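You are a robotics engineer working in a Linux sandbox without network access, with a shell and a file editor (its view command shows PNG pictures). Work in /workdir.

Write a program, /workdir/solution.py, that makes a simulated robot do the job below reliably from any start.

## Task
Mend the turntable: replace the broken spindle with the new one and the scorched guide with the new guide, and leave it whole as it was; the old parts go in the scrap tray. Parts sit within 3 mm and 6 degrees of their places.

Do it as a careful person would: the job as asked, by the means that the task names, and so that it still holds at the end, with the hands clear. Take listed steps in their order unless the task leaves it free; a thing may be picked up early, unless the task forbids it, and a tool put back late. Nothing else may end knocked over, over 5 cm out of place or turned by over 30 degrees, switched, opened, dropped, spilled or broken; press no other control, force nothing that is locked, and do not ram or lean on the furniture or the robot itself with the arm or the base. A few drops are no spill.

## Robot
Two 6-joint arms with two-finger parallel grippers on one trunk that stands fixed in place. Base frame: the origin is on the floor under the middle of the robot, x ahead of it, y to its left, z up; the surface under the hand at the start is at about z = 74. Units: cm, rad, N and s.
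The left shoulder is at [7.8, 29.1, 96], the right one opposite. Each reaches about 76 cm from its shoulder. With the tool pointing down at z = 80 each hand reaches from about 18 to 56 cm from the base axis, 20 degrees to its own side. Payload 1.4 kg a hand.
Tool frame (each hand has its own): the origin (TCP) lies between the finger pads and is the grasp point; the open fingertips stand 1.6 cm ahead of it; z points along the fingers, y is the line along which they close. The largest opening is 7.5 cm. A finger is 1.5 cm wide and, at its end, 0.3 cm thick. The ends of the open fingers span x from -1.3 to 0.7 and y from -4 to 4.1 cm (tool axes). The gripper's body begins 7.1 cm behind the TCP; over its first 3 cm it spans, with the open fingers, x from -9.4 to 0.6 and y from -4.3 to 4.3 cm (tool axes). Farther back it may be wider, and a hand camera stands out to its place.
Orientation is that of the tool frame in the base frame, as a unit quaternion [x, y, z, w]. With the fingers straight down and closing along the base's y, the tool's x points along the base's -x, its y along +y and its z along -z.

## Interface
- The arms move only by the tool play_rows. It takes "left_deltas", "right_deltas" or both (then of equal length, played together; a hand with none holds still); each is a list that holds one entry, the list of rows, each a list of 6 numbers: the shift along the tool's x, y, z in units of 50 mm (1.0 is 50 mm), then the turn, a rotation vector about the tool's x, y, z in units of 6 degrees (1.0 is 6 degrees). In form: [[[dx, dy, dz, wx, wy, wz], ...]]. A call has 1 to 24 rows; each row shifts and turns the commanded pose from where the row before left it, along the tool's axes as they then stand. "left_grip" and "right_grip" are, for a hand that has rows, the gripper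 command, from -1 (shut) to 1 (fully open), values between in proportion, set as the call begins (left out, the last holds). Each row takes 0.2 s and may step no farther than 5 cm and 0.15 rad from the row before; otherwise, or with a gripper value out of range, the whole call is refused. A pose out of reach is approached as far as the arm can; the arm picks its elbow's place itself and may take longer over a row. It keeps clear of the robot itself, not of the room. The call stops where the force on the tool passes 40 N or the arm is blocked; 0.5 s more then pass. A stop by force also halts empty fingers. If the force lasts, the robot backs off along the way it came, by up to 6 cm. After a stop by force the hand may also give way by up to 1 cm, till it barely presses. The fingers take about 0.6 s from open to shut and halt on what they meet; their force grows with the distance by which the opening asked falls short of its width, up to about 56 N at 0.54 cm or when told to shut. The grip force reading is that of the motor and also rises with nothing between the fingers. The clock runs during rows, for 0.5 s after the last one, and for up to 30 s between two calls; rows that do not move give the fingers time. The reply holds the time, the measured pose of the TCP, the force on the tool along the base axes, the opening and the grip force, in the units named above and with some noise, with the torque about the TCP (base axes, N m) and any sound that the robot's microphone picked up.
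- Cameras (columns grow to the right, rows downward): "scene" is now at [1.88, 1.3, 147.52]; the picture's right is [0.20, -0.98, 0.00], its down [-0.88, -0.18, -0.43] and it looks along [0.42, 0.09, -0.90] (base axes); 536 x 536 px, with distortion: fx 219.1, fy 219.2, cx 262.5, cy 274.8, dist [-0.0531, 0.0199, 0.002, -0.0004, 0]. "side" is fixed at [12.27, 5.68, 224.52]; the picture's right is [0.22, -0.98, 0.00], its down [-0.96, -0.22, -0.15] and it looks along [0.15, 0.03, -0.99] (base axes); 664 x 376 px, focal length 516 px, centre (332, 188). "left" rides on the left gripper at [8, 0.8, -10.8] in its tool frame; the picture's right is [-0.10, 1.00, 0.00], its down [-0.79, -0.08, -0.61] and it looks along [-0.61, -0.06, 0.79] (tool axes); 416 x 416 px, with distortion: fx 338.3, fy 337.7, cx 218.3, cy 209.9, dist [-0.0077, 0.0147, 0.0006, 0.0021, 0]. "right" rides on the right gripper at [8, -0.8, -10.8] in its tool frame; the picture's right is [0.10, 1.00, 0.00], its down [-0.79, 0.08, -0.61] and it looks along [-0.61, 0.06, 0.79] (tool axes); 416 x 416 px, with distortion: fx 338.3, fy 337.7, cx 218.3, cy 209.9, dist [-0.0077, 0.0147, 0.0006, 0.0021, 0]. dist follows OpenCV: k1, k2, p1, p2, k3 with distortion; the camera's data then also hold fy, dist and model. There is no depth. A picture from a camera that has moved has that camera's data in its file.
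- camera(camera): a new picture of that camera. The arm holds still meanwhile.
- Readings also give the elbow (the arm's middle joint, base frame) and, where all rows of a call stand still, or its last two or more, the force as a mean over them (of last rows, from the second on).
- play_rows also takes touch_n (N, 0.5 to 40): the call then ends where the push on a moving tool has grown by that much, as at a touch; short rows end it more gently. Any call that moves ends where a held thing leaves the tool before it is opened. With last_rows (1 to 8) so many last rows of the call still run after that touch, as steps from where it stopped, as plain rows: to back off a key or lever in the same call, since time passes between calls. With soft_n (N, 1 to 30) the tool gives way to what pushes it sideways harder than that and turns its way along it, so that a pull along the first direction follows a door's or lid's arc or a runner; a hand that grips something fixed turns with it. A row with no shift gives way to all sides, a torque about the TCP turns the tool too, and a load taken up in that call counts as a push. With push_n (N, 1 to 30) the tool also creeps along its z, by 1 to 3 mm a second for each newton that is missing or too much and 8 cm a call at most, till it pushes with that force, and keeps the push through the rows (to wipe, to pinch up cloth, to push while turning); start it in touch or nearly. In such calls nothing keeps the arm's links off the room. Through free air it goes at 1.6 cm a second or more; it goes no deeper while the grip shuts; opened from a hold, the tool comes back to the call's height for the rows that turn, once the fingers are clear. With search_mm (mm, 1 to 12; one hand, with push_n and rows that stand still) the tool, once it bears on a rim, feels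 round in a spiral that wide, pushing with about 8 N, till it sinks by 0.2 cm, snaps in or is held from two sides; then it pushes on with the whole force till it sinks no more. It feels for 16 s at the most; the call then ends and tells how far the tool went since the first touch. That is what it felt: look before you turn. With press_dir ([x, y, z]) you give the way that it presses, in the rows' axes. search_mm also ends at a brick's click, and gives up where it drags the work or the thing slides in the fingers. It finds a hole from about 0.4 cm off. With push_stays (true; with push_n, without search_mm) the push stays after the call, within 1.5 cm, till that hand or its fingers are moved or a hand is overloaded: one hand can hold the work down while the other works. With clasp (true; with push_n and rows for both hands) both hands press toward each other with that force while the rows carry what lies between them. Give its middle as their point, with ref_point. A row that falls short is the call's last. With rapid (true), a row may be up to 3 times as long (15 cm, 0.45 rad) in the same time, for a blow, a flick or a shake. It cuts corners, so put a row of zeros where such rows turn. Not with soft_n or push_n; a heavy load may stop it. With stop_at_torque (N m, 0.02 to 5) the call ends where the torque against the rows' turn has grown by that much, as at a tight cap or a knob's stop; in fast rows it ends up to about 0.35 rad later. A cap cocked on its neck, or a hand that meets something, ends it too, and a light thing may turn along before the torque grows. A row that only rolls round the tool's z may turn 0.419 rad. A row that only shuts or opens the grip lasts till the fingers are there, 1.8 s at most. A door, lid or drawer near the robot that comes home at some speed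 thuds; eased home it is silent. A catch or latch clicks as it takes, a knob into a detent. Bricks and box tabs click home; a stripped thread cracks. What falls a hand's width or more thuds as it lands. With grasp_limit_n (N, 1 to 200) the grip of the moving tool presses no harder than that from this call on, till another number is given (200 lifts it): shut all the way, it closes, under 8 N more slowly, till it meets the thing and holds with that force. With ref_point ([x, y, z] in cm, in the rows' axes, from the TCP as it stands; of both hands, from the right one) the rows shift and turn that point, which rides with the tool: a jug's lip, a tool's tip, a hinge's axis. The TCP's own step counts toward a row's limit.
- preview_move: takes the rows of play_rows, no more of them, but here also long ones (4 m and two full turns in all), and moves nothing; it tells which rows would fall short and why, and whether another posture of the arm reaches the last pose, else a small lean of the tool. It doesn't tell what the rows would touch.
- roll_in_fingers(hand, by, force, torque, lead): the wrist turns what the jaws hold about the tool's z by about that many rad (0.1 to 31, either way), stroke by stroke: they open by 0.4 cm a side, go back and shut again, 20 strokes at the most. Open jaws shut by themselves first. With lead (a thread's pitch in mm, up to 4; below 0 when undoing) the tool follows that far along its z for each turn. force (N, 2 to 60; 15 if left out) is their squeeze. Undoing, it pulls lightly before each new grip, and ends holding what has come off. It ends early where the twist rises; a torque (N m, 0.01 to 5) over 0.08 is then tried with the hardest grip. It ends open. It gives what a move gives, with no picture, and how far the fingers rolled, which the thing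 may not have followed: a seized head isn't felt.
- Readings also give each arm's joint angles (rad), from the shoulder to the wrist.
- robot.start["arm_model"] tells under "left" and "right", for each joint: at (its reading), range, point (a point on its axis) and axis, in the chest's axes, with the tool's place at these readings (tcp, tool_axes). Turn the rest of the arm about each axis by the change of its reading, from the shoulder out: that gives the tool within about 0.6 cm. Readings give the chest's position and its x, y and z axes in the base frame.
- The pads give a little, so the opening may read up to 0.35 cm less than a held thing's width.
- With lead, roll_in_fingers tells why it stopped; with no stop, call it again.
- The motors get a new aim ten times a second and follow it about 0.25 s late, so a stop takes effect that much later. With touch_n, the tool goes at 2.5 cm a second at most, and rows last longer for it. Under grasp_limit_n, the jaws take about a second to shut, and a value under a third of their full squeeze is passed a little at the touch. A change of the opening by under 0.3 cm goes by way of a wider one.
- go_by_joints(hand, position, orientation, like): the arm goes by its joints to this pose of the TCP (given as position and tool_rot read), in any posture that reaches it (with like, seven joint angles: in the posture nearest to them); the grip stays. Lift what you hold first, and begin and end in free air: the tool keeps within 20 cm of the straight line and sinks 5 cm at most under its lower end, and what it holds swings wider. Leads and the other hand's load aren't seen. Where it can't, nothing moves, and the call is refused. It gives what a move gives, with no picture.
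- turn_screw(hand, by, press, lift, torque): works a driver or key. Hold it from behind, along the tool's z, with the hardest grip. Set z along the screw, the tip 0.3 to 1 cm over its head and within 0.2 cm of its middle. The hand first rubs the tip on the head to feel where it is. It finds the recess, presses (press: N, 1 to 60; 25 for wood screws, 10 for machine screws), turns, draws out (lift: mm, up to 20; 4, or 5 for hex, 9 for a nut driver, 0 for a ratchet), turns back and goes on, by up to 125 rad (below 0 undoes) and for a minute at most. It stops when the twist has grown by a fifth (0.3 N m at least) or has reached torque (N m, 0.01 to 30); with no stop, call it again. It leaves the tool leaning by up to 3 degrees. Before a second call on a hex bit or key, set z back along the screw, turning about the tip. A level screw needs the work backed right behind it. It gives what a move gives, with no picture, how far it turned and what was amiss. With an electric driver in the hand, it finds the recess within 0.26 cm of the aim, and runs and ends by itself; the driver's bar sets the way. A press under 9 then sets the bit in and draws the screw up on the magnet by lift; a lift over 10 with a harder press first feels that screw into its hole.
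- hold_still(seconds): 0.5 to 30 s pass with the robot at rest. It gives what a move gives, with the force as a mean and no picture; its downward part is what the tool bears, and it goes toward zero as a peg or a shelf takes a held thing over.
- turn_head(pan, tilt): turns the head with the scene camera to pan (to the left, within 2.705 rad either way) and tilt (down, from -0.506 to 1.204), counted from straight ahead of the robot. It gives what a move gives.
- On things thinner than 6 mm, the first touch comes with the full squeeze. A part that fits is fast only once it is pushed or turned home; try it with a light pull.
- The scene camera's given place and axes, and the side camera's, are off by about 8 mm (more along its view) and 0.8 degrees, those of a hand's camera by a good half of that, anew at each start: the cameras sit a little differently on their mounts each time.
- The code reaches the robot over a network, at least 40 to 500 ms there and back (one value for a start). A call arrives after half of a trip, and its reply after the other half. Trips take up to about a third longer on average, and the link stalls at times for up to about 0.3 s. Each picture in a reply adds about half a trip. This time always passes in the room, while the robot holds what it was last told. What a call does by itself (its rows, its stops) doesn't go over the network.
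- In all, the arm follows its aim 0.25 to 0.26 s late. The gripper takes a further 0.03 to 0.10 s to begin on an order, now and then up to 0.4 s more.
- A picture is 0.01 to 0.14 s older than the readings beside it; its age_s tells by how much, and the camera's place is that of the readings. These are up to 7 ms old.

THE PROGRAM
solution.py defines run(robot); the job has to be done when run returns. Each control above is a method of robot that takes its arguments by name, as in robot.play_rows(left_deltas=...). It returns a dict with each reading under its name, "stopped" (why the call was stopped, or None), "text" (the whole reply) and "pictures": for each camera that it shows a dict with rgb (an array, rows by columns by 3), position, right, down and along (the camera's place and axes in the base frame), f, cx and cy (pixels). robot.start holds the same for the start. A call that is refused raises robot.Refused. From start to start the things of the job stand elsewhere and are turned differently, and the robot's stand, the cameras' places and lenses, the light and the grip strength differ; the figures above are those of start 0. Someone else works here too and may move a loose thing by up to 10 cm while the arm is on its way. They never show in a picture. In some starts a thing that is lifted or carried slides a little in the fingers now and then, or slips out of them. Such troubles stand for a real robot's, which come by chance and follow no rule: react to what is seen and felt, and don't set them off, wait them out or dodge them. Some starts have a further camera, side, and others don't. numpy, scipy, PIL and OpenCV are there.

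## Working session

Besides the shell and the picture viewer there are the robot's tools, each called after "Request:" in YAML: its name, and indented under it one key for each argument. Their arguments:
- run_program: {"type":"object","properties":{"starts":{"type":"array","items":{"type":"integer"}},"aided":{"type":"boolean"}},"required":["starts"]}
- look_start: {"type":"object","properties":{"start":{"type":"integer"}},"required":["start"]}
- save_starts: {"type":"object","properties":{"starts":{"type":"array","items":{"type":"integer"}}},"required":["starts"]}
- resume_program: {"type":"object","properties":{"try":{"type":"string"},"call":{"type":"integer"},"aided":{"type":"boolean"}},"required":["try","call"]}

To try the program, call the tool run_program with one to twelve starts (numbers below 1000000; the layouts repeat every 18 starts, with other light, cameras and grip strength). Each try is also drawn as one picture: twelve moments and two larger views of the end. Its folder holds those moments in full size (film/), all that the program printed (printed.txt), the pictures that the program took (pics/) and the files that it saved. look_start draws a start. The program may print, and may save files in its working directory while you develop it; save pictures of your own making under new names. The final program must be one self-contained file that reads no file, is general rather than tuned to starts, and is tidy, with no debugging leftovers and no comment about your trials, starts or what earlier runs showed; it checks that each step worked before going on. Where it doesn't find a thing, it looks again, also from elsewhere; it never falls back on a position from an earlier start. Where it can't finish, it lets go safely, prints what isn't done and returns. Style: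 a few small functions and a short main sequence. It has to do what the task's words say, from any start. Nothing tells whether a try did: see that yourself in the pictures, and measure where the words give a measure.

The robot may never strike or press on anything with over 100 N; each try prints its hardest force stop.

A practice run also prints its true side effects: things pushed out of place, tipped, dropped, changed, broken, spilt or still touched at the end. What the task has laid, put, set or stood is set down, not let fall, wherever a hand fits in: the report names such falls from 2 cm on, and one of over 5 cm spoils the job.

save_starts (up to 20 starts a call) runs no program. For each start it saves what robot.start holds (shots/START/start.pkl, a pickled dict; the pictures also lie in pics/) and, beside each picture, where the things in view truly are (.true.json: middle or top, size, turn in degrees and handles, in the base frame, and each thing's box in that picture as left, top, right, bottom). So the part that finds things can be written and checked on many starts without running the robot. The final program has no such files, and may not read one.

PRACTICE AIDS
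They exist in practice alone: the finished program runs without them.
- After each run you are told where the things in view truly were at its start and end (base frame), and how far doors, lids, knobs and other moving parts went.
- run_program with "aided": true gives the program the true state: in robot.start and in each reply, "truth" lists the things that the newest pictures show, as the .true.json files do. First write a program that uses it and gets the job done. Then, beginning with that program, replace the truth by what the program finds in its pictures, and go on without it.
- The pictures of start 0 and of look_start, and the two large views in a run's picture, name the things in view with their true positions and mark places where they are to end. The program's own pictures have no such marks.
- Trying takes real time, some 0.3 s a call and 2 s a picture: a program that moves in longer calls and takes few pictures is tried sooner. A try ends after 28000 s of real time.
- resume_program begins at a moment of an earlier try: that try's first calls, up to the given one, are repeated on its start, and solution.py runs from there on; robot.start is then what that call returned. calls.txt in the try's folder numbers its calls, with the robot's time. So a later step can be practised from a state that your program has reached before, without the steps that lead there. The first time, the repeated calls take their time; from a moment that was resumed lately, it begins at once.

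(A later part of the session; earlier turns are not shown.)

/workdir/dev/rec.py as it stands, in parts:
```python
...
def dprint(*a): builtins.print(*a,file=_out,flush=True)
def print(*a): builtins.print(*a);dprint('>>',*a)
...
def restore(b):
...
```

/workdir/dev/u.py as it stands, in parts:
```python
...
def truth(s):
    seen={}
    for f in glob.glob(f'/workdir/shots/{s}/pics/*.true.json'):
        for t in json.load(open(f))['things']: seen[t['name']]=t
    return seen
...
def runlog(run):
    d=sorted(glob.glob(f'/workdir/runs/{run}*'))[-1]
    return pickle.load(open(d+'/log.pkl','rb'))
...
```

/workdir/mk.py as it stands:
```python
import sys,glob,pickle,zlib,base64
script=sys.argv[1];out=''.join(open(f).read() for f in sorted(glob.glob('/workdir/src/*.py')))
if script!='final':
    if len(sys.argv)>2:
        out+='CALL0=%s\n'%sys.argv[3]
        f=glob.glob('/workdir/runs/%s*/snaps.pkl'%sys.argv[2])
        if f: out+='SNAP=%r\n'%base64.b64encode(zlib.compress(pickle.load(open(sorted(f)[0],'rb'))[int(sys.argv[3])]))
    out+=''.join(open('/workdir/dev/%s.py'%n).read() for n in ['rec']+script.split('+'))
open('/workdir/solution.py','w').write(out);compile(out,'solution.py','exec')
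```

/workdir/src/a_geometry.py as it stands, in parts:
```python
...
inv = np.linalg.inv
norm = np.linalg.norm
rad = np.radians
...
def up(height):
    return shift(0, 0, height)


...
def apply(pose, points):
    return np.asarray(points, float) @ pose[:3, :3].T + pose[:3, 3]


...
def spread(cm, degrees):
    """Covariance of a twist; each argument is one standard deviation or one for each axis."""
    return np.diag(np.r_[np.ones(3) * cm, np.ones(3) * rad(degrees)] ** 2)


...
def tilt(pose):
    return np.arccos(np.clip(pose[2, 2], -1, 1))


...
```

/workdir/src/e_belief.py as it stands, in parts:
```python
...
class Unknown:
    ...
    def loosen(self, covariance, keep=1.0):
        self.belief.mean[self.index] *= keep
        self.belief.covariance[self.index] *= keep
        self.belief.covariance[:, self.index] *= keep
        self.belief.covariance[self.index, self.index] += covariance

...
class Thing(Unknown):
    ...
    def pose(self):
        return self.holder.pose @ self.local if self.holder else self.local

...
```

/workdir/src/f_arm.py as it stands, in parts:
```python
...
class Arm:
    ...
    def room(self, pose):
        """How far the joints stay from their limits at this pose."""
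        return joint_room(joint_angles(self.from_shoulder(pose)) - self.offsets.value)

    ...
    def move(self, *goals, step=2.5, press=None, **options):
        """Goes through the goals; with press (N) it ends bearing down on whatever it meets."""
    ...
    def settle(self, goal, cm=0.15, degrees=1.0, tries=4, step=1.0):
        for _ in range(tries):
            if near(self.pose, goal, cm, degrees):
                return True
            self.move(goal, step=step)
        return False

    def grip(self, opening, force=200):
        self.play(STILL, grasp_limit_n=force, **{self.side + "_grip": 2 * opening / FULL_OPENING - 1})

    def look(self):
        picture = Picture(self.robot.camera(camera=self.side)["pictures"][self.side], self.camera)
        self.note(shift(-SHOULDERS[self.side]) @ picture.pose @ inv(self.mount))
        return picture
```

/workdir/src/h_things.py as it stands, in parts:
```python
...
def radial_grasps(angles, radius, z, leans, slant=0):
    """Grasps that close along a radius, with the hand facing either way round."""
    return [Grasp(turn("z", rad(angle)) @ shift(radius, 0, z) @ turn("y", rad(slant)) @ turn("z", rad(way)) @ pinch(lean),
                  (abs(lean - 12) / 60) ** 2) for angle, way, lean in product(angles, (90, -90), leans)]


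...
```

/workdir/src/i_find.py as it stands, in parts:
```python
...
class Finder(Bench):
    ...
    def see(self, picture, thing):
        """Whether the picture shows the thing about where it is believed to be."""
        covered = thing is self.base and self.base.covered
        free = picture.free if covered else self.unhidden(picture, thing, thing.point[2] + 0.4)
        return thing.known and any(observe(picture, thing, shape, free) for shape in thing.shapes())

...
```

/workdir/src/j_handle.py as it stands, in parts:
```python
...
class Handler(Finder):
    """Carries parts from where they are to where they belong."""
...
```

```bash
cd /workdir; cat src/i_find.py src/j_handle.py
```

```text
# ---------------------------------------------------------------- finding things

SEARCH = ((0, 0), (0, -16), (0, 16), (14, 0), (-10, 0), (10, -30), (10, 30))
VIEWS = ((1.0, 68, 0), (1.0, 60, 50), (1.0, 60, -50), (1.5, 75, 0), (1.2, 50, 100), (1.2, 50, -100))


class Finder(Bench):
    """Knows the things of the job and finds them with the hands' cameras."""

    def __init__(self, robot):
        super().__init__(robot)
        self.base, self.tray, self.block = self.add(Base, "base"), self.add(Tray, "scrap tray"), self.add(Block, "drilled block")
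        self.platter = self.add(Platter, "glass platter")
        self.old_spindle, self.new_spindle = self.add(BrokenSpindle, "broken spindle"), self.add(Spindle, "new spindle")
        self.old_guide, self.new_guide = self.add(ScorchedGuide, "scorched guide"), self.add(Guide, "new guide")
        self.parts = [thing for thing in self.things if isinstance(thing, Part)]
        self.guess = Thing(self.belief, "guess")

    def see(self, picture, thing):
        """Whether the picture shows the thing about where it is believed to be."""
        covered = thing is self.base and self.base.covered
        free = picture.free if covered else self.unhidden(picture, thing, thing.point[2] + 0.4)
        return thing.known and any(observe(picture, thing, shape, free) for shape in thing.shapes())

    def spot(self, picture, thing, centre, reach, surface=TABLE_Z):
        """Whether the picture shows the thing resting on the surface anywhere near the centre."""
        rests = [up(surface) @ rest for rest in thing.rests]
        centre = np.r_[centre[:2], rests[0][2, 3]]
        free = self.unhidden(picture, thing, centre[2] + 0.4)
        doubt = spread([1.5, 1.5, 0.05], [0.1, 0.1, 4])
        if thing in self.parts:
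            doubt = spread([0.6, 0.6, 0.15], [1.5, 1.5, 5]) if surface == TABLE_Z else spread(0.6, 5)
        for shape in thing.shapes():
            def fit(pose):
                self.guess.put(pose, doubt)
                return measure(picture, self.guess, shape, free)[0], pose

            fits = map(fit, likely_poses(picture, free, shape, rests, centre, reach, thing.cell))
            best, pose = max(fits, key=lambda found: found[0].count * found[0].share)
            if best.share > thing.share + 0.05 and best.count > 0.3 * len(shape(inv(best.pose)[:3, 3]).points):
                thing.put(pose, doubt)
                return observe(picture, thing, shape, free)
        return False

    def views(self, arm, point, distance):
        """Pictures of a point from one side after another."""
        for farther, elevation, azimuth in VIEWS:
            if self.face(arm, point, distance * farther, elevation, azimuth):
                yield self.look(arm)

    def identify(self, picture, thing, centre):
        """Whether the picture shows the thing, where it was or else on the table, the base or the tray."""
        surfaces = [TABLE_Z] + [TABLE_Z + 5.1, TABLE_Z + 0.8] * (thing.known and thing in self.parts)
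        found = self.see(picture, thing) or any(self.spot(picture, thing, centre, 18, z) for z in surfaces)
        return found and thing.orient(picture)

    def find(self, thing, point=None, arm=None, patience=len(SEARCH)):
        """Looks for a thing round the point or where it was last, then farther off."""
        point = thing.point if point is None else point
        for count, (x, y) in enumerate(SEARCH[:patience]):
            place = point + [x, y, 0]
            looker = arm or (self.left if place[1] > self.base.point[1] + 3 else self.right)
            self.park(self.other(looker))
            distance = thing.distance + 12 * (count > 0 or not thing.known) * (thing.distance < 35)
            if any(self.identify(picture, thing, place) for picture in islice(self.views(looker, place, distance), 2 if count else 6)):
                return True
            arm = None
        return False

    def require(self, thing, *where):
        if not self.find(thing, *where):
            raise GiveUp(f"the {thing.name} is not to be seen")

    def calibrate(self, arm):
        """Views of the base from several sides show how far the arm's readings are off."""
        self.park(self.other(arm))
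        shown = filter(lambda picture: self.see(picture, self.base), self.views(arm, self.base.point, 40))
        if len(list(islice(shown, 3))) < 2:
            raise GiveUp(f"the {arm.side} camera does not show the base")

    def survey(self):
        """Finds the base, the tray and the block."""
        for arm in (self.left, self.right):
            self.look(arm)
        self.require(self.base, np.array([40, 0, TABLE_Z + 5]), self.left)
        self.platter.put(self.base.pose @ PLATTER_SEAT, spread(0.3, 1))
        self.calibrate(self.right)
        self.require(self.tray, apply(self.base.pose, [0, -30, -3]))
        self.find(self.block, apply(self.base.pose, [-12, -26, -3]), patience=1)
        self.calibrate(self.left)
        self.base.covered = False
        for part, seat in ((self.platter, PLATTER_SEAT), (self.old_guide, GUIDE_SEAT), (self.old_spindle, SPINDLE_SEAT)):
            part.put(self.base.pose @ seat, spread([0.3, 0.3, 0.05], [0.3, 0.3, 2]))

    def free_places(self, arm, radius):
        """After each of several looks beside the base: the places with that much bare table round them."""
        middle = apply(self.base.pose, [0, 48 * arm.outward, -5])
        grid = level_grid(middle, 36, 1.0)
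        bare, wood = np.zeros(grid.shape[:2], np.uint8), None
        for x, y in ((0, 0), (-8, 12), (10, 12), (16, -4), (-10, -4), (2, 20)):
            if self.face(arm, middle + [x, y * arm.outward, 0], 48, 60):
                picture = self.look(arm)
                pixels = picture.locate(grid)
                seen = sample(self.unhidden(picture, None, TABLE_Z), pixels) > 0.99
                red, green, blue = cv2.split(np.log(sample(picture.channels[ANY], pixels) + 0.05))
                tint = np.dstack([red - blue, red - green, green / 3])
                wood = np.median(tint[seen & (norm(grid - middle, axis=2) < 15)], 0) if wood is None else wood
                bare[seen & (norm(tint - wood, axis=2) < 0.2)] = 1
                yield grid[cv2.distanceTransform(np.pad(bare, 1), cv2.DIST_L2, 5)[1:-1, 1:-1] > radius]


# ---------------------------------------------------------------- picking and placing

Plan = namedtuple("Plan", "arm tool goal")


class Retry(Exception):
    """A step did not work and is to be begun again."""


def need(condition, trouble):
    if not condition:
        raise Retry(trouble)


class Handler(Finder):
    """Carries parts from where they are to where they belong."""

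    def fits(self, arm, part, pose):
        """Whether the open hand has room at this pose; toward the fingertips it needs less."""
        hand = self.arm_balls(arm, pose, part.opening)
        hand[:, 3] += np.minimum(0.1 * norm(hand[:, :3] - pose[:3, 3], axis=1), 1.3) - 0.35
        return self.gap(arm, hand, [part]) > 0

    def plan(self, part, goals, arms):
        """The arm, grasp and goal that leave the joints the most room, or None."""
        options = []
        for arm, grasp in product(arms, part.grasps):
            room = min(arm.room(part.pose @ grasp.tool), 0.5)
            if room > 0.08 and self.fits(arm, part, part.pose @ grasp.tool):
                rooms = [min(room, arm.room(goal @ grasp.tool)) for goal in goals]
                options += [(least - grasp.cost - 0.02 * norm(to_twist(inv(part.pose) @ goal)[3:]), Plan(arm, grasp.tool, goal))
                            for least, goal in zip(rooms, goals) if least > 0.08]
        plans = (plan for _, plan in sorted(options, key=lambda option: -option[0]))
        return next((plan for plan in plans if self.fits(plan.arm, part, plan.goal @ plan.tool)), None)

    def pick(self, arm, part, tool):
        arm.grip(part.opening)
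        need(self.travel(arm, part.pose @ tool @ up(-4.5)), "no way to it")
        for back in (1.8, 0):
            need(part is self.platter or self.see(self.look(arm), part), "it has moved")
            arm.settle(part.pose @ tool @ up(-back), 0.2, tries=3, step=0.6)
        need(near(arm.pose, part.pose @ tool, 0.6, 3), "the hand is blocked")
        arm.grip(0, part.force)
        start = arm.pose
        caught = from_twist(to_twist(inv(start) @ part.pose @ tool) * [1, 0, 1, 0, 1, 0])
        part.put(start @ caught @ inv(tool), self.in_fingers(tool, [0.25, 0.1, 0.25], 3), arm)
        self.check_hold(arm, part)
        arm.load = (part.local[:3, 3] - 1.5 * part.local[:3, 2], part.weight)
        arm.move(start, up(3.2) @ start, step=0.4)
        self.check_hold(arm, part)

    @staticmethod
    def in_fingers(tool, cm, degrees):
        """Doubt about a part's pose, given along and about the axes of the tool that holds it."""
        slopes = adjoint(tool @ shift(PAD))
        return slopes @ spread(cm, degrees) @ slopes.T

    def check_hold(self, arm, part):
        need(part.widths[0] < arm.opening < part.widths[1], "it is not between the fingers")

    def see_held(self, picture, part):
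        """Sees how a part sits in the fingers, allowing for a slide if it is not where it was."""
        for cm, degrees in ((0.03, 0.3), ([0.3, 0.1, 0.3], [3, 6, 3]), ([0.6, 0.2, 0.6], [8, 18, 8])):
            part.loosen(self.in_fingers(inv(part.local), cm, degrees))
            if self.see(picture, part):
                return True
        return False

    def carry(self, arm, part, pose):
        arrived = self.travel(arm, pose @ inv(part.local), 1.5 if part.weight else 2.0)
        self.check_hold(arm, part)
        need(arrived, "no way to carry it")

    def align(self, arm, part, seat, height, looker):
        """Holds the part over its seat on the base until the pictures show it there."""
        for _ in range(6):
            picture = self.look(looker)
            self.see(picture, self.base)
            self.see_held(picture, part)
            goal = up(height) @ self.base.pose @ seat
            if near(part.pose, goal, 0.25, 1.2) and norm((part.point - goal[:3, 3])[:2]) < 0.1:
                break
            arm.move(goal @ inv(part.local), step=0.4)
            self.check_hold(arm, part)

    def release(self, arm, part):
        """Lets the support take the part over, opens the fingers and draws them away."""
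        pose = arm.pose
        part.put(part.pose, spread(0.4, 3))
        if arm.load[1]:
            arm.load = (np.zeros(3), 0.0)
            arm.move(pose, press=0)
        arm.grip(part.opening)
        arm.move(pose @ up(-2), up(3) @ pose @ up(-3), step=0.6)
```

```bash
cd /workdir; ls runs | tail -8; for s in 18 4; do echo == $s; tail -n 25 runs/024_start$s/dbg.txt; tail -5 runs/024_start$s/printed.txt; done; cat dev/ov.py dev/sh.py dev/rp.py dev/ed.py; head -c 2500 dev/u.py
```

```text
021_start18
022_start10
022_start6
023_start10
023_start18
023_start5
024_start18
024_start4
== 18
   pic 15 r base OK 0.80/109 chi 9 [38.2   8.87 79.  ] yaw 0.5 tilt 0.0 
#16 t37 r to [ 33.2 -21.8  96.4] err [0.06 0.02 0.29] [ 0.3 -0.   0.2] trim 4 Fz 1.1 w 7.49   
   pic 17 r scrap tray OK 0.81/92 chi 3 [ 45.43 -23.16  76.98] yaw 0.1 tilt 0.0 TRUE [44.5, -24.0, 75.5] -90.0 0
#18 t40 r to [ 22.9 -22.1  98.3] err [-0.   -0.05  0.02] [-0.1  0.3 -0.5] trim 3 Fz 0.7 w 7.49   
   pic 19 r drilled block OK 1.00/72 chi 0 [ 27.12 -16.23  75.6 ] yaw 0.0 tilt 0.0 TRUE [26.5, -17.0, 74.8] -90.0 0
#21 t47 r to [ 32. -42.  97.] err [ 0.24  0.02 -0.09] [ 0.  -0.1  0.2] trim 3 Fz 0.1 w 7.49   
#22 t51 l to [30.5 13.  98.1] err [-0.37 -0.09 -0.34] [ 0.   1.4 -0.2] trim 5 Fz -2.8 w 7.49   
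   pic 23 l base OK 0.76/144 chi 4 [38.41  8.98 79.02] yaw -0.6 tilt 0.0 
#24 t55 l to [30.8  5.9 98.4] err [ 0.24  0.09 -0.12] [ 0.1 -0.3  0.1] trim 5 Fz -1.9 w 7.49   
   pic 25 l base OK 0.80/135 chi 2 [38.51  8.93 79.01] yaw -0.7 tilt 0.0 
#26 t60 l to [36.5 16.8 98.4] err [-0.02 -0.01 -0.  ] [ 0.1 -0.  -0.2] trim 5 Fz 0.4 w 7.49   
   pic 27 l base OK 0.80/133 chi 3 [38.62  8.82 79.01] yaw -0.8 tilt 0.0 
#29 t67 l to [33.6 36.6 96.9] err [ 0.1   0.22 -0.01] [0.3 0.1 0.1] trim 4 Fz 0.5 w 7.49   
   pic 30 l new guide OK 0.98/119 chi 0 [32.01 41.33 74.74] yaw 53.1 tilt 0.4 TRUE [32.1, 41.1, 74.7] -68.0 0
#31 t70 l to [31.  49.1 99.3] err [-0.08  0.3   0.22] [ 0.6 -0.4  0.5] trim 3 Fz 2.6 w 7.49   
0 
#33 t73 l to [25.8 58.9 99.3] err [-0.1   0.18 -0.2 ] [-0.2  0.3  0. ] trim 3 Fz -1.6 w 7.49   
11 [40.59 62.63 74.02]
#35 t78 l to [ 30.9  12.9 101.4] err [ 0.29 -0.11 -0.03] [-0.7 -0.3 -0.7] trim 7 Fz -0.8 w 7.49   
   pic 36 l glass platter OK 0.99/83 chi 0 [38.6   8.86 82.28] yaw -0.8 tilt 0.1 TRUE [38.0, 8.0, 81.1] -90.0 0
[41.32 61.81 76.32] yaw 40.0 tilt 0.0 [35.53 20.47 82.23] yaw -130.8 tilt 141.4
#37 t83 r to [ 26.4  -4.6 102.1] err [ 0.27 -0.06 -0.32] [-0.1  0.2 -0. ] trim 3 Fz -0.6 w 7.49   
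#39 t88 l to [34.  22.8 85.7] err [ 0.03  0.03 -0.01] [-0.   0.6  0.2] trim 6 Fz -0.1 w 3.2   
#40 t91 l to [34.9 21.4 83.6] err [-0.    0.04 -0.03] [-0.   0.   0.4] trim 4 Fz -1.1 w 3.2   
#41 t93 l to [35.5 20.5 82.2] err [-0.13  0.05 -0.05] [-0.1  0.6  0.3] trim 4 Fz -0.4 w 3.2   
    need(part.widths[0] < arm.opening < part.widths[1], "it is not between the fingers")
    ~~~~^^^^^^^^^^^^^^^^^^^^^^^^^^^^^^^^^^^^^^^^^^^^^^^^^^^^^^^^^^^^^^^^^^^^^^^^^^^^^^^^
  File "solution.py", line 1109, in need
    raise Retry(trouble)
<run_path>.Retry: it is not between the fingers
== 4
   pic 21 l base OK 0.94/189 chi 6 [47.59 -7.32 79.04] yaw -0.2 tilt 0.1 
#22 t46 l to [ 39.8   5.6 101.3] err [-0.33  0.04 -0.09] [ 0.4  0.5 -0.3] trim 7 Fz -0.1 w 7.49   
   pic 23 l base OK 0.97/174 chi 2 [47.6  -7.36 79.04] yaw -0.3 tilt 0.1 
#24 t49 l to [ 34.9  24.1 100.9] err [ 0.12 -0.1  -0.01] [ 0.1 -0.2 -0.2] trim 6 Fz -0.7 w 7.49   
   pic 25 l new guide OK 1.00/161 chi 0 [51.69 22.05 74.7 ] yaw 48.2 tilt 0.4 TRUE [52.1, 22.5, 74.7] -71.0 0
#26 t53 l to [37.  37.1 99.3] err [0.38 0.05 0.06] [ 0.1 -0.6 -0.1] trim 4 Fz 1.5 w 7.49   
0 
#28 t56 l to [30.8 45.7 99.3] err [ 0.15  0.18 -0.01] [-0. -0.  0.] trim 3 Fz 1.5 w 7.49   
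111 [56.72 46.   74.04]
#30 t61 l to [38.3 -0.  99.6] err [-0.27  0.08  0.08] [-0.   0.3 -0.3] trim 4 Fz -0.7 w 7.49   
   pic 31 l glass platter OK 0.98/91 chi 1 [47.67 -7.31 82.31] yaw -0.3 tilt 0.1 TRUE [48.0, -7.0, 81.1] -90.0 0
[43.83 47.64 76.34] yaw 0.0 tilt 0.0 [41.62  3.05 82.26] yaw -115.6 tilt 141.4
#33 t70 r to [ 41.6 -21.1 104.6] err [ 0.1 -0.1 -0. ] [ 0.1 -0.1  0.1] trim 2 Fz -2.4 w 7.49   
#35 t75 l to [39.5  4.9 85.8] err [ 0.09 -0.09  0.01] [ 0.1  0.  -0.1] trim 3 Fz -1.1 w 3.24   
#36 t78 l to [40.8  3.8 83.7] err [0.15 0.25 0.02] [-0.2 -0.1  0.7] trim 4 Fz -0.2 w 3.24   
#37 t79 l to [40.8  3.8 83.7] err [ 0.07 -0.11  0.17] [-0.3 -0.1  0.2] trim 3 Fz 0.7 w 3.24   
#38 t81 l to [40.8  3.8 83.7] err [ 0.04 -0.12  0.16] [-0.2 -0.1 -0.2] trim 2 Fz -0.6 w 3.24   
#39 t83 l to [41.6  3.  82.3] err [0.07 0.19 0.11] [ 0.1 -0.1  0.4] trim 3 Fz -0.5 w 3.24   
#40 t85 l to [41.6  3.  82.3] err [ 0.04 -0.    0.06] [-0.  -0.1  0.1] trim 3 Fz -0.6 w 3.24   
#42 t90 l to [41.3  3.4 85.2] err [-0.75  0.37 -0.01] [0.7 2.7 0.8] trim 25 Fz -5.7 w 0.68   
   pic 44 r base OK 1.00/52 chi 2 [47.49 -7.43 79.05] yaw -0.3 tilt 0.1 
[46.93 -6.54 84.54] yaw 0.7 tilt 3.9
   pic 44 r glass platter OK 1.00/67 chi 4 [46.87 -6.89 85.3 ] yaw -0.5 tilt 1.7 TRUE [47.4, -6.6, 84.1] -88.0 2
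[-0.03 -0.05  0.07  3.55  0.28  0.7 ]
    TRUE scorched guide [47.9, -7.0, 79.2] yaw -39.0 tilt 0 [78.8, 79.6]
    need(arrived, "no way to carry it")
    ~~~~^^^^^^^^^^^^^^^^^^^^^^^^^^^^^^^
  File "solution.py", line 1109, in need
    raise Retry(trouble)
<run_path>.Retry: no way to carry it
from u import *
import sys
S=core('abc');L=runlog(sys.argv[1]);P=[i for i,l in enumerate(L) if l[0]=='camera'];k=float(sys.argv[3]) if len(sys.argv)>3 else 1;ims=[]
for i in [min(P,key=lambda p:abs(p-int(x))) for x in sys.argv[2].split(',')]:
    p=S.Picture(list(L[i][2]['pictures'].values())[0]);O={o['name']:o for o in L[0][2]['obs'] if o['n']==i and o['name']!='fingers'};items=[]
    for o in O.values():
        if not len(o['pts']): continue
        free=np.unpackbits(o['free']).reshape(416,416).astype(np.float32);v=S.sample(free,p.pixels(S.apply(o['fit'],o['pts']))[None])[0]>.5
        items.append((o['fit'],o['pts'][v][::2],(0,200,0) if o['ok'] else (255,0,255)))
    im=draw(p,items,k)[:int(340*k)].copy();cv2.putText(im,str(i),(5,im.shape[0]-8),0,.7,(0,255,0),2);ims.append(im)
sheet(ims,int(sys.argv[4]) if len(sys.argv)>4 else 4,'a')
from u import *
import sys
L=runlog(sys.argv[1]);P=[i for i,l in enumerate(L) if l[0]=='camera']
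if len(sys.argv)<3: print(P);sys.exit()
ids=[min(P,key=lambda p:abs(p-int(x))) for x in sys.argv[2].split(',')];k=float(sys.argv[3]) if len(sys.argv)>3 else 1
ims=[]
for i in ids:
    im=bgr(list(L[i][2]['pictures'].values())[0]).copy();im=cv2.resize(im[:340],None,fx=k,fy=k,interpolation=cv2.INTER_CUBIC if k>1 else cv2.INTER_AREA);cv2.putText(im,str(i),(5,im.shape[0]-8),0,.7,(0,255,0),2);ims.append(im)
sheet(ims,int(sys.argv[4]) if len(sys.argv)>4 else 4,'a')
from u import *
import os
os.chdir('/workdir/v');S=core();exec(open('/workdir/dev/rec.py').read(),S.__dict__);S.dprint=print
class Stub:
    def __init__(s,L): s.L=L;s.start=L[0][2];s.log=L[:1]
    def camera(s,camera): return s.last
    def snap(s): pass
def replay(run,cls=None):
    L=runlog(run);r=Stub(L);r.obs=L[0][2].get('obs');b=(cls or S.Finder)(r)
    def it():
        for i,(n,k,o) in enumerate(L):
            r.last=o;r.log=L[:i+1]
            if n=='play_rows':
                a=b.left if 'left_deltas' in k else b.right;a.note(a.tool_reading(o));a.opening=o[a.side+'_grip_width']
            if n=='camera' and k['camera'] in ('left','right'):
                a=getattr(b,k['camera']);yield i,a,b.look(a)
    return b,it()
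def at(run,i):
    """bench as it was at the last snapshot before picture i, and that picture"""
    import base64,zlib
    L=runlog(run);r=Stub(L);b=S.Finder(r);sn=pickle.load(open(sorted(glob.glob(f'/workdir/runs/{run}*'))[-1]+'/snaps.pkl','rb'));j=max(k for k in sn if k<i)
    S.SNAP=base64.b64encode(zlib.compress(sn[j]));S.restore(b)
    for n,k,o in L[j+1:i]:
        if n=='play_rows': a=b.left if 'left_deltas' in k else b.right;a.note(a.tool_reading(o));a.opening=o[a.side+'_grip_width']
    r.last=L[i][2];r.log=L[:i+1];a=getattr(b,L[i][1]['camera']);return b,a,b.look(a)
def sub(f,a,b):
    f='/workdir/'+f;s=open(f).read();assert a in s,(f,a);open(f,'w').write(s.replace(a,b,1))
def cut(f,a,b,new=''):
    f='/workdir/'+f;s=open(f).read();i=s.index(a);j=s.index(b,i+1) if b else len(s);open(f,'w').write(s[:i]+new+s[j:])
import numpy as np, cv2, json, pickle, glob, os
from scipy.spatial.transform import Rotation as Rot
np.set_printoptions(precision=3,suppress=True,linewidth=170)
def load(s): return pickle.load(open(f'/workdir/shots/{s}/start.pkl','rb'))
def truth(s):
    seen={}
    for f in glob.glob(f'/workdir/shots/{s}/pics/*.true.json'):
        for t in json.load(open(f))['things']: seen[t['name']]=t
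    return seen
def T(R,p):
    M=np.eye(4);M[:3,:3]=R;M[:3,3]=p;return M
def toolT(d,h): return T(Rot.from_quat(d[h+'_tool_rot']).as_matrix(),d[h+'_position'])
def camT(p):
    R=np.array([p['right'],p['down'],p['along']]).T
    return T(Rot.from_matrix(R).as_matrix(),p['position'])
def proj(p,X,C=None):
    C=camT(p) if C is None else C
    Y=(np.atleast_2d(X)-C[:3,3])@C[:3,:3]
    x,y=Y[:,0]/Y[:,2],Y[:,1]/Y[:,2]
    k1,k2,p1,p2,k3=p.get('dist',[0]*5)
    r=x*x+y*y;g=1+k1*r+k2*r*r+k3*r**3
    return np.c_[p['f']*(x*g+2*p1*x*y+p2*(r+2*x*x))+p['cx'],p.get('fy',p['f'])*(y*g+p1*(r+2*y*y)+2*p2*x*y)+p['cy']]
inv=np.linalg.inv
def sheet(ims,n,name,scale=1):
    ims=[cv2.resize(i,None,fx=scale,fy=scale,interpolation=cv2.INTER_CUBIC if scale>1 else cv2.INTER_AREA) if scale!=1 else i for i in ims]
    h=max(i.shape[0] for i in ims);w=max(i.shape[1] for i in ims)
    rows=(len(ims)+n-1)//n
    o=np.zeros((rows*h,n*w,3),np.uint8)
    for k,i in enumerate(ims): o[k//n*h:k//n*h+i.shape[0],k%n*w:k%n*w+i.shape[1]]=i
    cv2.imwrite('/workdir/v/'+name+'.png',o)
def bgr(p): return np.ascontiguousarray(p['rgb'][:,:,::-1])
def runlog(run):
    d=sorted(glob.glob(f'/workdir/runs/{run}*'))[-1]
    return pickle.load(open(d+'/log.pkl','rb'))
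def pics(L): return [(c,p,o) for n,k,o in L if n=='camera' for c,p in o['pictures'].items()]
def ortho(p,c,z,half,res,C=None,img=None):
    n=int(2*half/res);g=(np.arange(n)-(n-1)/2)*res
    X=np.stack(np.broadcast_arrays(c[0]-g[:,None],c[1]-g[None,:],z),-1).reshape(-1,3)
    uv=proj(p,X,C).astype(np.float32).reshape(n,n,2)
    return cv2.remap(bgr(p) if img is None else img,uv[...,0],uv[...,1],cv2.INTER_CUBIC)
ALL=sorted(int(x) for x in os.listdir('/workdir/shots'))
def core(*names):
    import types,sys
    m=types.ModuleType('S');sys.modules['S']=m
    for f in sorted(glob.glob('/workdir/src/*.py')):
        if not names or os.path.basename(f)[0] in '0'+names[0]: exec(compile(open(f).read(),f,'exec'),m.__dict__)
    return m
def draw(pic,items,k=2,im=None):
    if im is None: im=cv2.resize(pic.rgb[...,::-1].clip(0,255).astype(np.uint8),None,fx=k,fy=k,i
```

```bash
cd /workdir/dev; python - <<'E'
from u import *
for run in ('024_start18','024_start4'):
    L=runlog(run)
    for i,(n,k,o) in enumerate(L[-6:]):
        print(n,{a:b for a,b in k.items() if 'deltas' not in a},o.get('stopped'),o.get('left_grip_width'),o.get('left_gripper_force'),o.get('left_position'),o.get('left_contact_force'))
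    print(L[-1][2]['text'][:900])
E
ls ../runs/024_start18 ../runs/024_start18/film; cat ../runs/024_start18/printed.txt | head -30
```

```text
play_rows {} None 7.49 0.0 [30.77, 12.86, 101.29] [-0.2, 0.6, 0.1]
play_rows {'grasp_limit_n': 200, 'left_grip': -0.1466666666666666} None 3.2 0.0 [30.77, 12.87, 101.3] [1.8, -1.7, 1.4]
play_rows {} None 3.2 0.2 [33.63, 22.65, 85.53] [0.4, -0.3, -0.1]
play_rows {} None 3.2 0.0 [34.51, 21.2, 83.37] [-0.5, 0.8, -1.1]
play_rows {} None 3.2 0.0 [35.0, 20.3, 81.94] [-2.0, 0.0, -0.4]
play_rows {'grasp_limit_n': 200, 'left_grip': -1.0} None 0.43 56.1 [34.94, 20.5, 81.71] [0.0, 0.1, -0.3]
t: 94.0
left_position: [34.94, 20.5, 81.71]
left_tool_rot: [-0.175, 0.937, -0.28, 0.114]
left_contact_force: [0.0, 0.1, -0.3]
left_mean force: [-1.39, -0.18, -0.2]
left_ft_torque: [0.36, -0.03, -0.06]
left_grip_width: 0.43
left_gripper_force: 56.1
left_joint angles: [-0.01, 0.248, 0.0, 2.409, 0.129, 1.061, 0.452]
left_elbow: [14.48, 30.09, 121.6]
right_position: [26.49, -5.22, 101.68]
right_tool_rot: [-0.447, 0.874, 0.08, 0.171]
right_contact_force: [-0.2, 1.3, 0.4]
right_mean force: [0.52, 0.66, -0.19]
right_ft_torque: [0.01, 0.02, 0.01]
right_grip_width: 7.49
right_gripper_force: 0.1
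right_joint angles: [0.883, 0.014, 0.0, 1.669, 1.082, 1.562, -0.059]
right_elbow: [7.49, -28.2, 122.4]
left joints allow a turn about the tool's z of: [2.618, -1.571]
chest position: [0.01, -0.01, 96.01]
chest axes: [[1.0, 0.0, 0.0], [0.0, 1.0, 0.0], [0.0, 0.0, 1.0]]
play_rows {} None 3.24 0.0 [42.22, 2.49, 82.64] [-0.5, 0.7, -0.6]
play_rows {'grasp_limit_n': 200, 'left_grip': -1.0} None 0.72 52.6 [41.89, 2.85, 82.29] [0.4, -0.6, 0.1]
play_rows {} None 0.68 52.7 [41.33, 3.11, 85.73] [1.2, -0.7, -5.7]
camera {'camera': 'left'} None None None None None
camera {'camera': 'right'} None None None None None
camera {'camera': 'right'} None None None None None
taken
../runs/024_start18:
calls.txt
dbg.txt
film
film.png
log.pkl
pics
printed.txt
snaps.pkl
solution.py

../runs/024_start18/film:
00_0s.png
01_8s.png
02_25s.png
03_31s.png
04_37s.png
05_46s.png
06_60s.png
07_66s.png
08_73s.png
09_78s.png
10_91s.png
11_94s.png
Traceback (most recent call last):
  File "solution.py", line 1247, in run
    try: main(r)
         ~~~~^^^
  File "solution.py", line 1278, in main
    b.pick(L,P,plan.tool);tr(r,L)
    ~~~~~~^^^^^^^^^^^^^^^
  File "solution.py", line 1144, in pick
    self.check_hold(arm, part)
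    ~~~~~~~~~~~~~~~^^^^^^^^^^^
  File "solution.py", line 1156, in check_hold
    need(part.widths[0] < arm.opening < part.widths[1], "it is not between the fingers")
    ~~~~^^^^^^^^^^^^^^^^^^^^^^^^^^^^^^^^^^^^^^^^^^^^^^^^^^^^^^^^^^^^^^^^^^^^^^^^^^^^^^^^
  File "solution.py", line 1109, in need
    raise Retry(trouble)
<run_path>.Retry: it is not between the fingers
```

View /workdir/runs/024_start18/film.png

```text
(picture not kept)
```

```bash
cd /workdir/dev; cat pl1.py | head -40; python - <<'E'
from u import *
t=truth(18)
for k in t: print(k,{a:b for a,b in t[k].items() if a not in('name','box')})
E
cat ../runs/024_start18/calls.txt | tail -8
```

```text
from u import *
S=core('abc')
D=pickle.load(open('ba1.pkl','rb'));B=pickle.load(open('bb.pkl','rb'))
for r,b in zip(D,B): r['pose']=b
V=[]
for run in ['011','012_start3','012_start8','012_start5','012_start14']:
    L=runlog(run)
    for h in ('left','right'):
        for r,p in zip([r for r in D if (r['run'],r['h'])==(run,h)],[p for c,p,o in pics(L) if c==h]):
            V.append(dict(run=run,h=h,shot=p,pose=r['pose'],M=r['M']))
pickle.dump(V,open('views.pkl','wb'))
off=np.arange(-1.5,1.5,.02);rows=[];phis=[]
for v in V:
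    if v['run']=='011': continue
    p=S.Picture(v['shot']);S.blank_hand(p.free,p,inv(v['M']),7.49);eye=inv(v['pose'])[:3,3]
    a=np.arange(120)*np.pi/60;rr=np.c_[np.cos(a),np.sin(a),0*a];c=11.9*rr+[0,0,2.9];t=np.cross([0,0,1],rr)
    n=np.cross(t,eye-c);n/=S.norm(n,axis=1)[:,None];phi=np.degrees(np.arctan2(n[:,2],(n*rr).sum(1)))
    px=p.pixels(S.apply(v['pose'],c[:,None]+off[:,None]*n[:,None]))
    g=S.sample(p.rgb.mean(2),px);ok=(S.sample(p.free,px)>.5).all(1)&(g[:,-30:].min(1)>140)&(g[:,-30:].std(1)<6)
    rows.append(g[ok]/g[ok,-30:].mean(1)[:,None]);phis.append(phi[ok])
rows=np.concatenate(rows);phis=np.concatenate(phis);o=np.argsort(phis)
im=[];
for f in range(-70,70,5):
    k=(phis>=f)&(phis<f+5)
    if k.sum()<20: im.append(np.zeros(len(off)));continue
    m=rows[k].mean(0);im.append(m);d=rows[k][:,8:]-rows[k][:,:-8];w=(off[4:-4]>-.1)&(off[4:-4]<.8);e=off[4:-4][w][d[:,w].argmax(1)]
    print(f,k.sum(),'edge %.2f iqr %.2f rise %.2f'%(np.median(e),np.subtract(*np.percentile(e,[75,25])),np.median(d[:,w].max(1))),'min at %.2f'%off[60:][m[60:].argmin()])
a=cv2.resize(np.array(im),(600,560),interpolation=cv2.INTER_NEAREST);b=cv2.resize(rows[o][::len(o)//560][:560],(600,560))
cv2.imwrite('../v/a.png',np.clip(np.c_[(a-.5)*400,b*200],0,255))
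new guide {'centre': [32.1, 41.1, 74.7], 'size': [15.2, 15.0, 0.8], 'yaw': -68.0, 'tilt': 0, 'foot_top_z': [74.3, 75.1]}
glass platter {'centre': [38.0, 8.0, 81.1], 'size': [24.7, 24.3, 2.4], 'yaw': -90.0, 'tilt': 0, 'foot_top_z': [79.9, 82.2]}
new spindle {'centre': [25.0, -9.6, 75.4], 'size': [4.6, 5.4, 2.9], 'yaw': 23.0, 'tilt': 0, 'foot_top_z': [74.0, 76.9]}
scrap {'top': [44.5, -24.0, 74.4], 'size': [24.4, 22.4], 'yaw': -90.0}
drilled block {'centre': [26.5, -17.0, 74.8], 'size': [5.6, 5.6, 1.6], 'yaw': -90.0, 'tilt': 0, 'foot_top_z': [74.0, 75.6]}
first new guide wheel {'centre': [35.2, 33.7, 74.7], 'moves': 'turns', 'axis': [0.38, -0.92, 0.0], 'pivot': [35.2, 33.7, 74.7], 'now': 0.0, 'shut_open': [0.0, 360.0]}
scrap tray {'centre': [44.5, -24.0, 75.5], 'size': [25.0, 23.0, 3.0], 'yaw': -90.0, 'tilt': 0, 'foot_top_z': [74.0, 77.0]}
35 78.3 s play_rows
36 78.3 s camera
37 83.2 s play_rows
38 84.4 s play_rows
39 88.1 s play_rows
40 90.8 s play_rows
41 92.8 s play_rows
42 94.0 s play_rows
```

```bash
cd /workdir; cat > dev/y7.py <<'E'
def tr(r,a,*n): a.look();[dprint('    TRUE',t['name'],t['centre'],'yaw',t['yaw'],'tilt',t['tilt'],t['foot_top_z']) for t in r.last['truth'] if t['name'] in n]
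def main(r):
    b=Handler(r);restore(b);L,R=b.left,b.right;P=b.platter
    for slant,z in ((27,-1.25),(27,-1.7),(33,-1.7),(33,-2.0),(39,-1.7)):
        p=b.look(R);b.see(p,P)
        rr=11.95+z*np.tan(rad(30))
        tool=radial_grasps([105],rr,z,[12],slant)
        tool=max(tool,key=lambda g:L.room(P.pose@g.tool)).tool
        dprint('== slant',slant,'z',z,'r',rr)
        L.grip(3.2);L.move(P.pose@tool@up(-3));L.settle(P.pose@tool@up(-1.5),.15)
        L.move(P.pose@tool,step=.4,press=0);dprint('  tip',apply(inv(P.pose)@L.pose,[0,0,1.39])[2],norm(apply(inv(P.pose)@L.pose,[0,0,1.39])[:2]))
        for f in (8,200):
            L.grip(0,f);dprint('  w',L.opening,'slant %.1f'%(180-np.degrees(tilt(L.pose))));tr(r,R,P.name)
        L.grip(3.2);L.move(P.pose@tool@up(-3));tr(r,R,P.name);P.loosen(spread([.4,.4,.05],.3))
E
python mk.py y7 024_start18 38
```

```text
(no output)
```

Request:
resume_program:
  try: "024_start18"
  call: 38
  aided: true

```text
start 18: the program ran to its end; ended at 178 s after 71 calls; force stops 0; side effects: none; picture: runs/025_start18/film.png
truly, at the start (base frame, cm): new guide middle [32.1, 41.1, 74.7], turned -68.0 degrees; glass platter middle [38.0, 8.0, 81.1], turned -90.0 degrees; new spindle middle [25.0, -9.6, 75.4], turned 23.0 degrees; scrap top [44.5, -24.0, 74.4], turned -90.0 degrees; drilled block middle [26.5, -17.0, 74.8], turned -90.0 degrees; first new guide wheel middle [35.2, 33.7, 74.7], turned to 0.0 degrees (shut 0.0, open 360.0); scrap tray middle [44.5, -24.0, 75.5], turned -90.0 degrees
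truly, at the end (base frame, cm): new guide middle [32.1, 41.1, 74.7], turned -68.0 degrees; glass platter middle [38.3, 7.9, 81.1], turned -88.0 degrees; new spindle middle [25.0, -9.6, 75.4], turned 23.0 degrees; scrap top [44.5, -24.0, 74.4], turned -90.0 degrees; third new guide wheel middle [24.2, 42.1, 74.7], turned to -0.0 degrees (shut 0.0, open 360.0); drilled block middle [26.5, -17.0, 74.8], turned -90.0 degrees; leaflet middle [70.8, 14.5, 87.3], turned -103.0 degrees; scrap tray middle [44.5, -24.0, 75.5], turned -90.0 degrees
truly, parts that move: first new guide wheel turns from 0 (shut) to 360 (open) degrees: 0 at the start, 0 to 0 on the way, 0 at the end; third new guide wheel turns from 0 (shut) to 360 (open) degrees: -0 at the start, -0 to -0 on the way, -0 at the end
```

```bash
cd /workdir; grep -v "^#" runs/025_start18/dbg.txt
```

```text
   pic 41 r glass platter OK 1.00/62 chi 3 [38.61  8.82 82.29] yaw -0.8 tilt 0.1 TRUE [38.0, 8.0, 81.1] -90.0 0
== slant 27 z -1.25 r 11.228312163512967
  tip -0.9515998742052161 11.237925357490772
  w 0.47 slant 29.4
    TRUE glass platter [38.2, 8.1, 81.1] yaw -88.0 tilt 1 [79.7, 82.4]
  w 0.39 slant 29.1
    TRUE glass platter [38.2, 8.1, 81.2] yaw -88.0 tilt 2 [79.7, 82.8]
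    TRUE glass platter [38.1, 8.1, 81.1] yaw -88.0 tilt 0 [79.9, 82.2]
   pic 56 r glass platter OK 1.00/62 chi 0 [38.75  8.88 82.3 ] yaw -0.8 tilt 0.3 TRUE [38.1, 8.1, 81.1] -88.0 0
== slant 27 z -1.7 r 10.968504542377636
  tip -1.6016798924448261 11.00044657004805
  w 0.74 slant 29.9
    TRUE glass platter [38.2, 8.0, 81.1] yaw -89.0 tilt 0 [79.9, 82.3]
  w 0.47 slant 29.8
    TRUE glass platter [38.3, 8.0, 81.1] yaw -88.0 tilt 1 [79.7, 82.6]
    TRUE glass platter [38.4, 7.9, 81.1] yaw -88.0 tilt 0 [79.9, 82.2]
   pic 71 r glass platter OK 1.00/61 chi 1 [38.96  8.69 82.3 ] yaw -0.8 tilt 0.3 TRUE [38.4, 7.9, 81.1] -88.0 0
== slant 33 z -1.7 r 10.968504542377636
  tip -1.625961105664262 11.061824312883866
  w 0.74 slant 35.0
    TRUE glass platter [38.3, 7.9, 81.1] yaw -88.0 tilt 0 [79.8, 82.3]
  w 0.74 slant 35.0
    TRUE glass platter [38.3, 7.9, 81.1] yaw -88.0 tilt 0 [79.8, 82.3]
    TRUE glass platter [38.3, 7.9, 81.1] yaw -88.0 tilt 0 [79.9, 82.2]
   pic 84 r glass platter OK 1.00/61 chi 0 [38.95  8.72 82.31] yaw -0.8 tilt 0.4 TRUE [38.3, 7.9, 81.1] -88.0 0
== slant 33 z -2.0 r 10.795299461620747
  tip -1.8387512058853566 10.70253905410316
  w 1.05 slant 35.5
    TRUE glass platter [38.4, 7.9, 81.1] yaw -88.0 tilt 0 [79.9, 82.2]
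  w 0.97 slant 35.6
    TRUE glass platter [38.4, 7.8, 81.1] yaw -88.0 tilt 0 [79.9, 82.3]
    TRUE glass platter [38.4, 7.8, 81.1] yaw -88.0 tilt 0 [79.9, 82.2]
   pic 96 r glass platter OK 1.00/62 chi 0 [38.97  8.64 82.31] yaw -0.8 tilt 0.4 TRUE [38.4, 7.8, 81.1] -88.0 0
== slant 39 z -1.7 r 10.968504542377636
  tip -1.5961345631255006 10.906130850604239
  w 0.86 slant 40.6
    TRUE glass platter [38.3, 7.9, 81.1] yaw -88.0 tilt 0 [79.8, 82.3]
  w 0.86 slant 40.6
    TRUE glass platter [38.3, 7.9, 81.1] yaw -88.0 tilt 0 [79.8, 82.3]
    TRUE glass platter [38.3, 7.9, 81.1] yaw -88.0 tilt 0 [79.9, 82.2]
```

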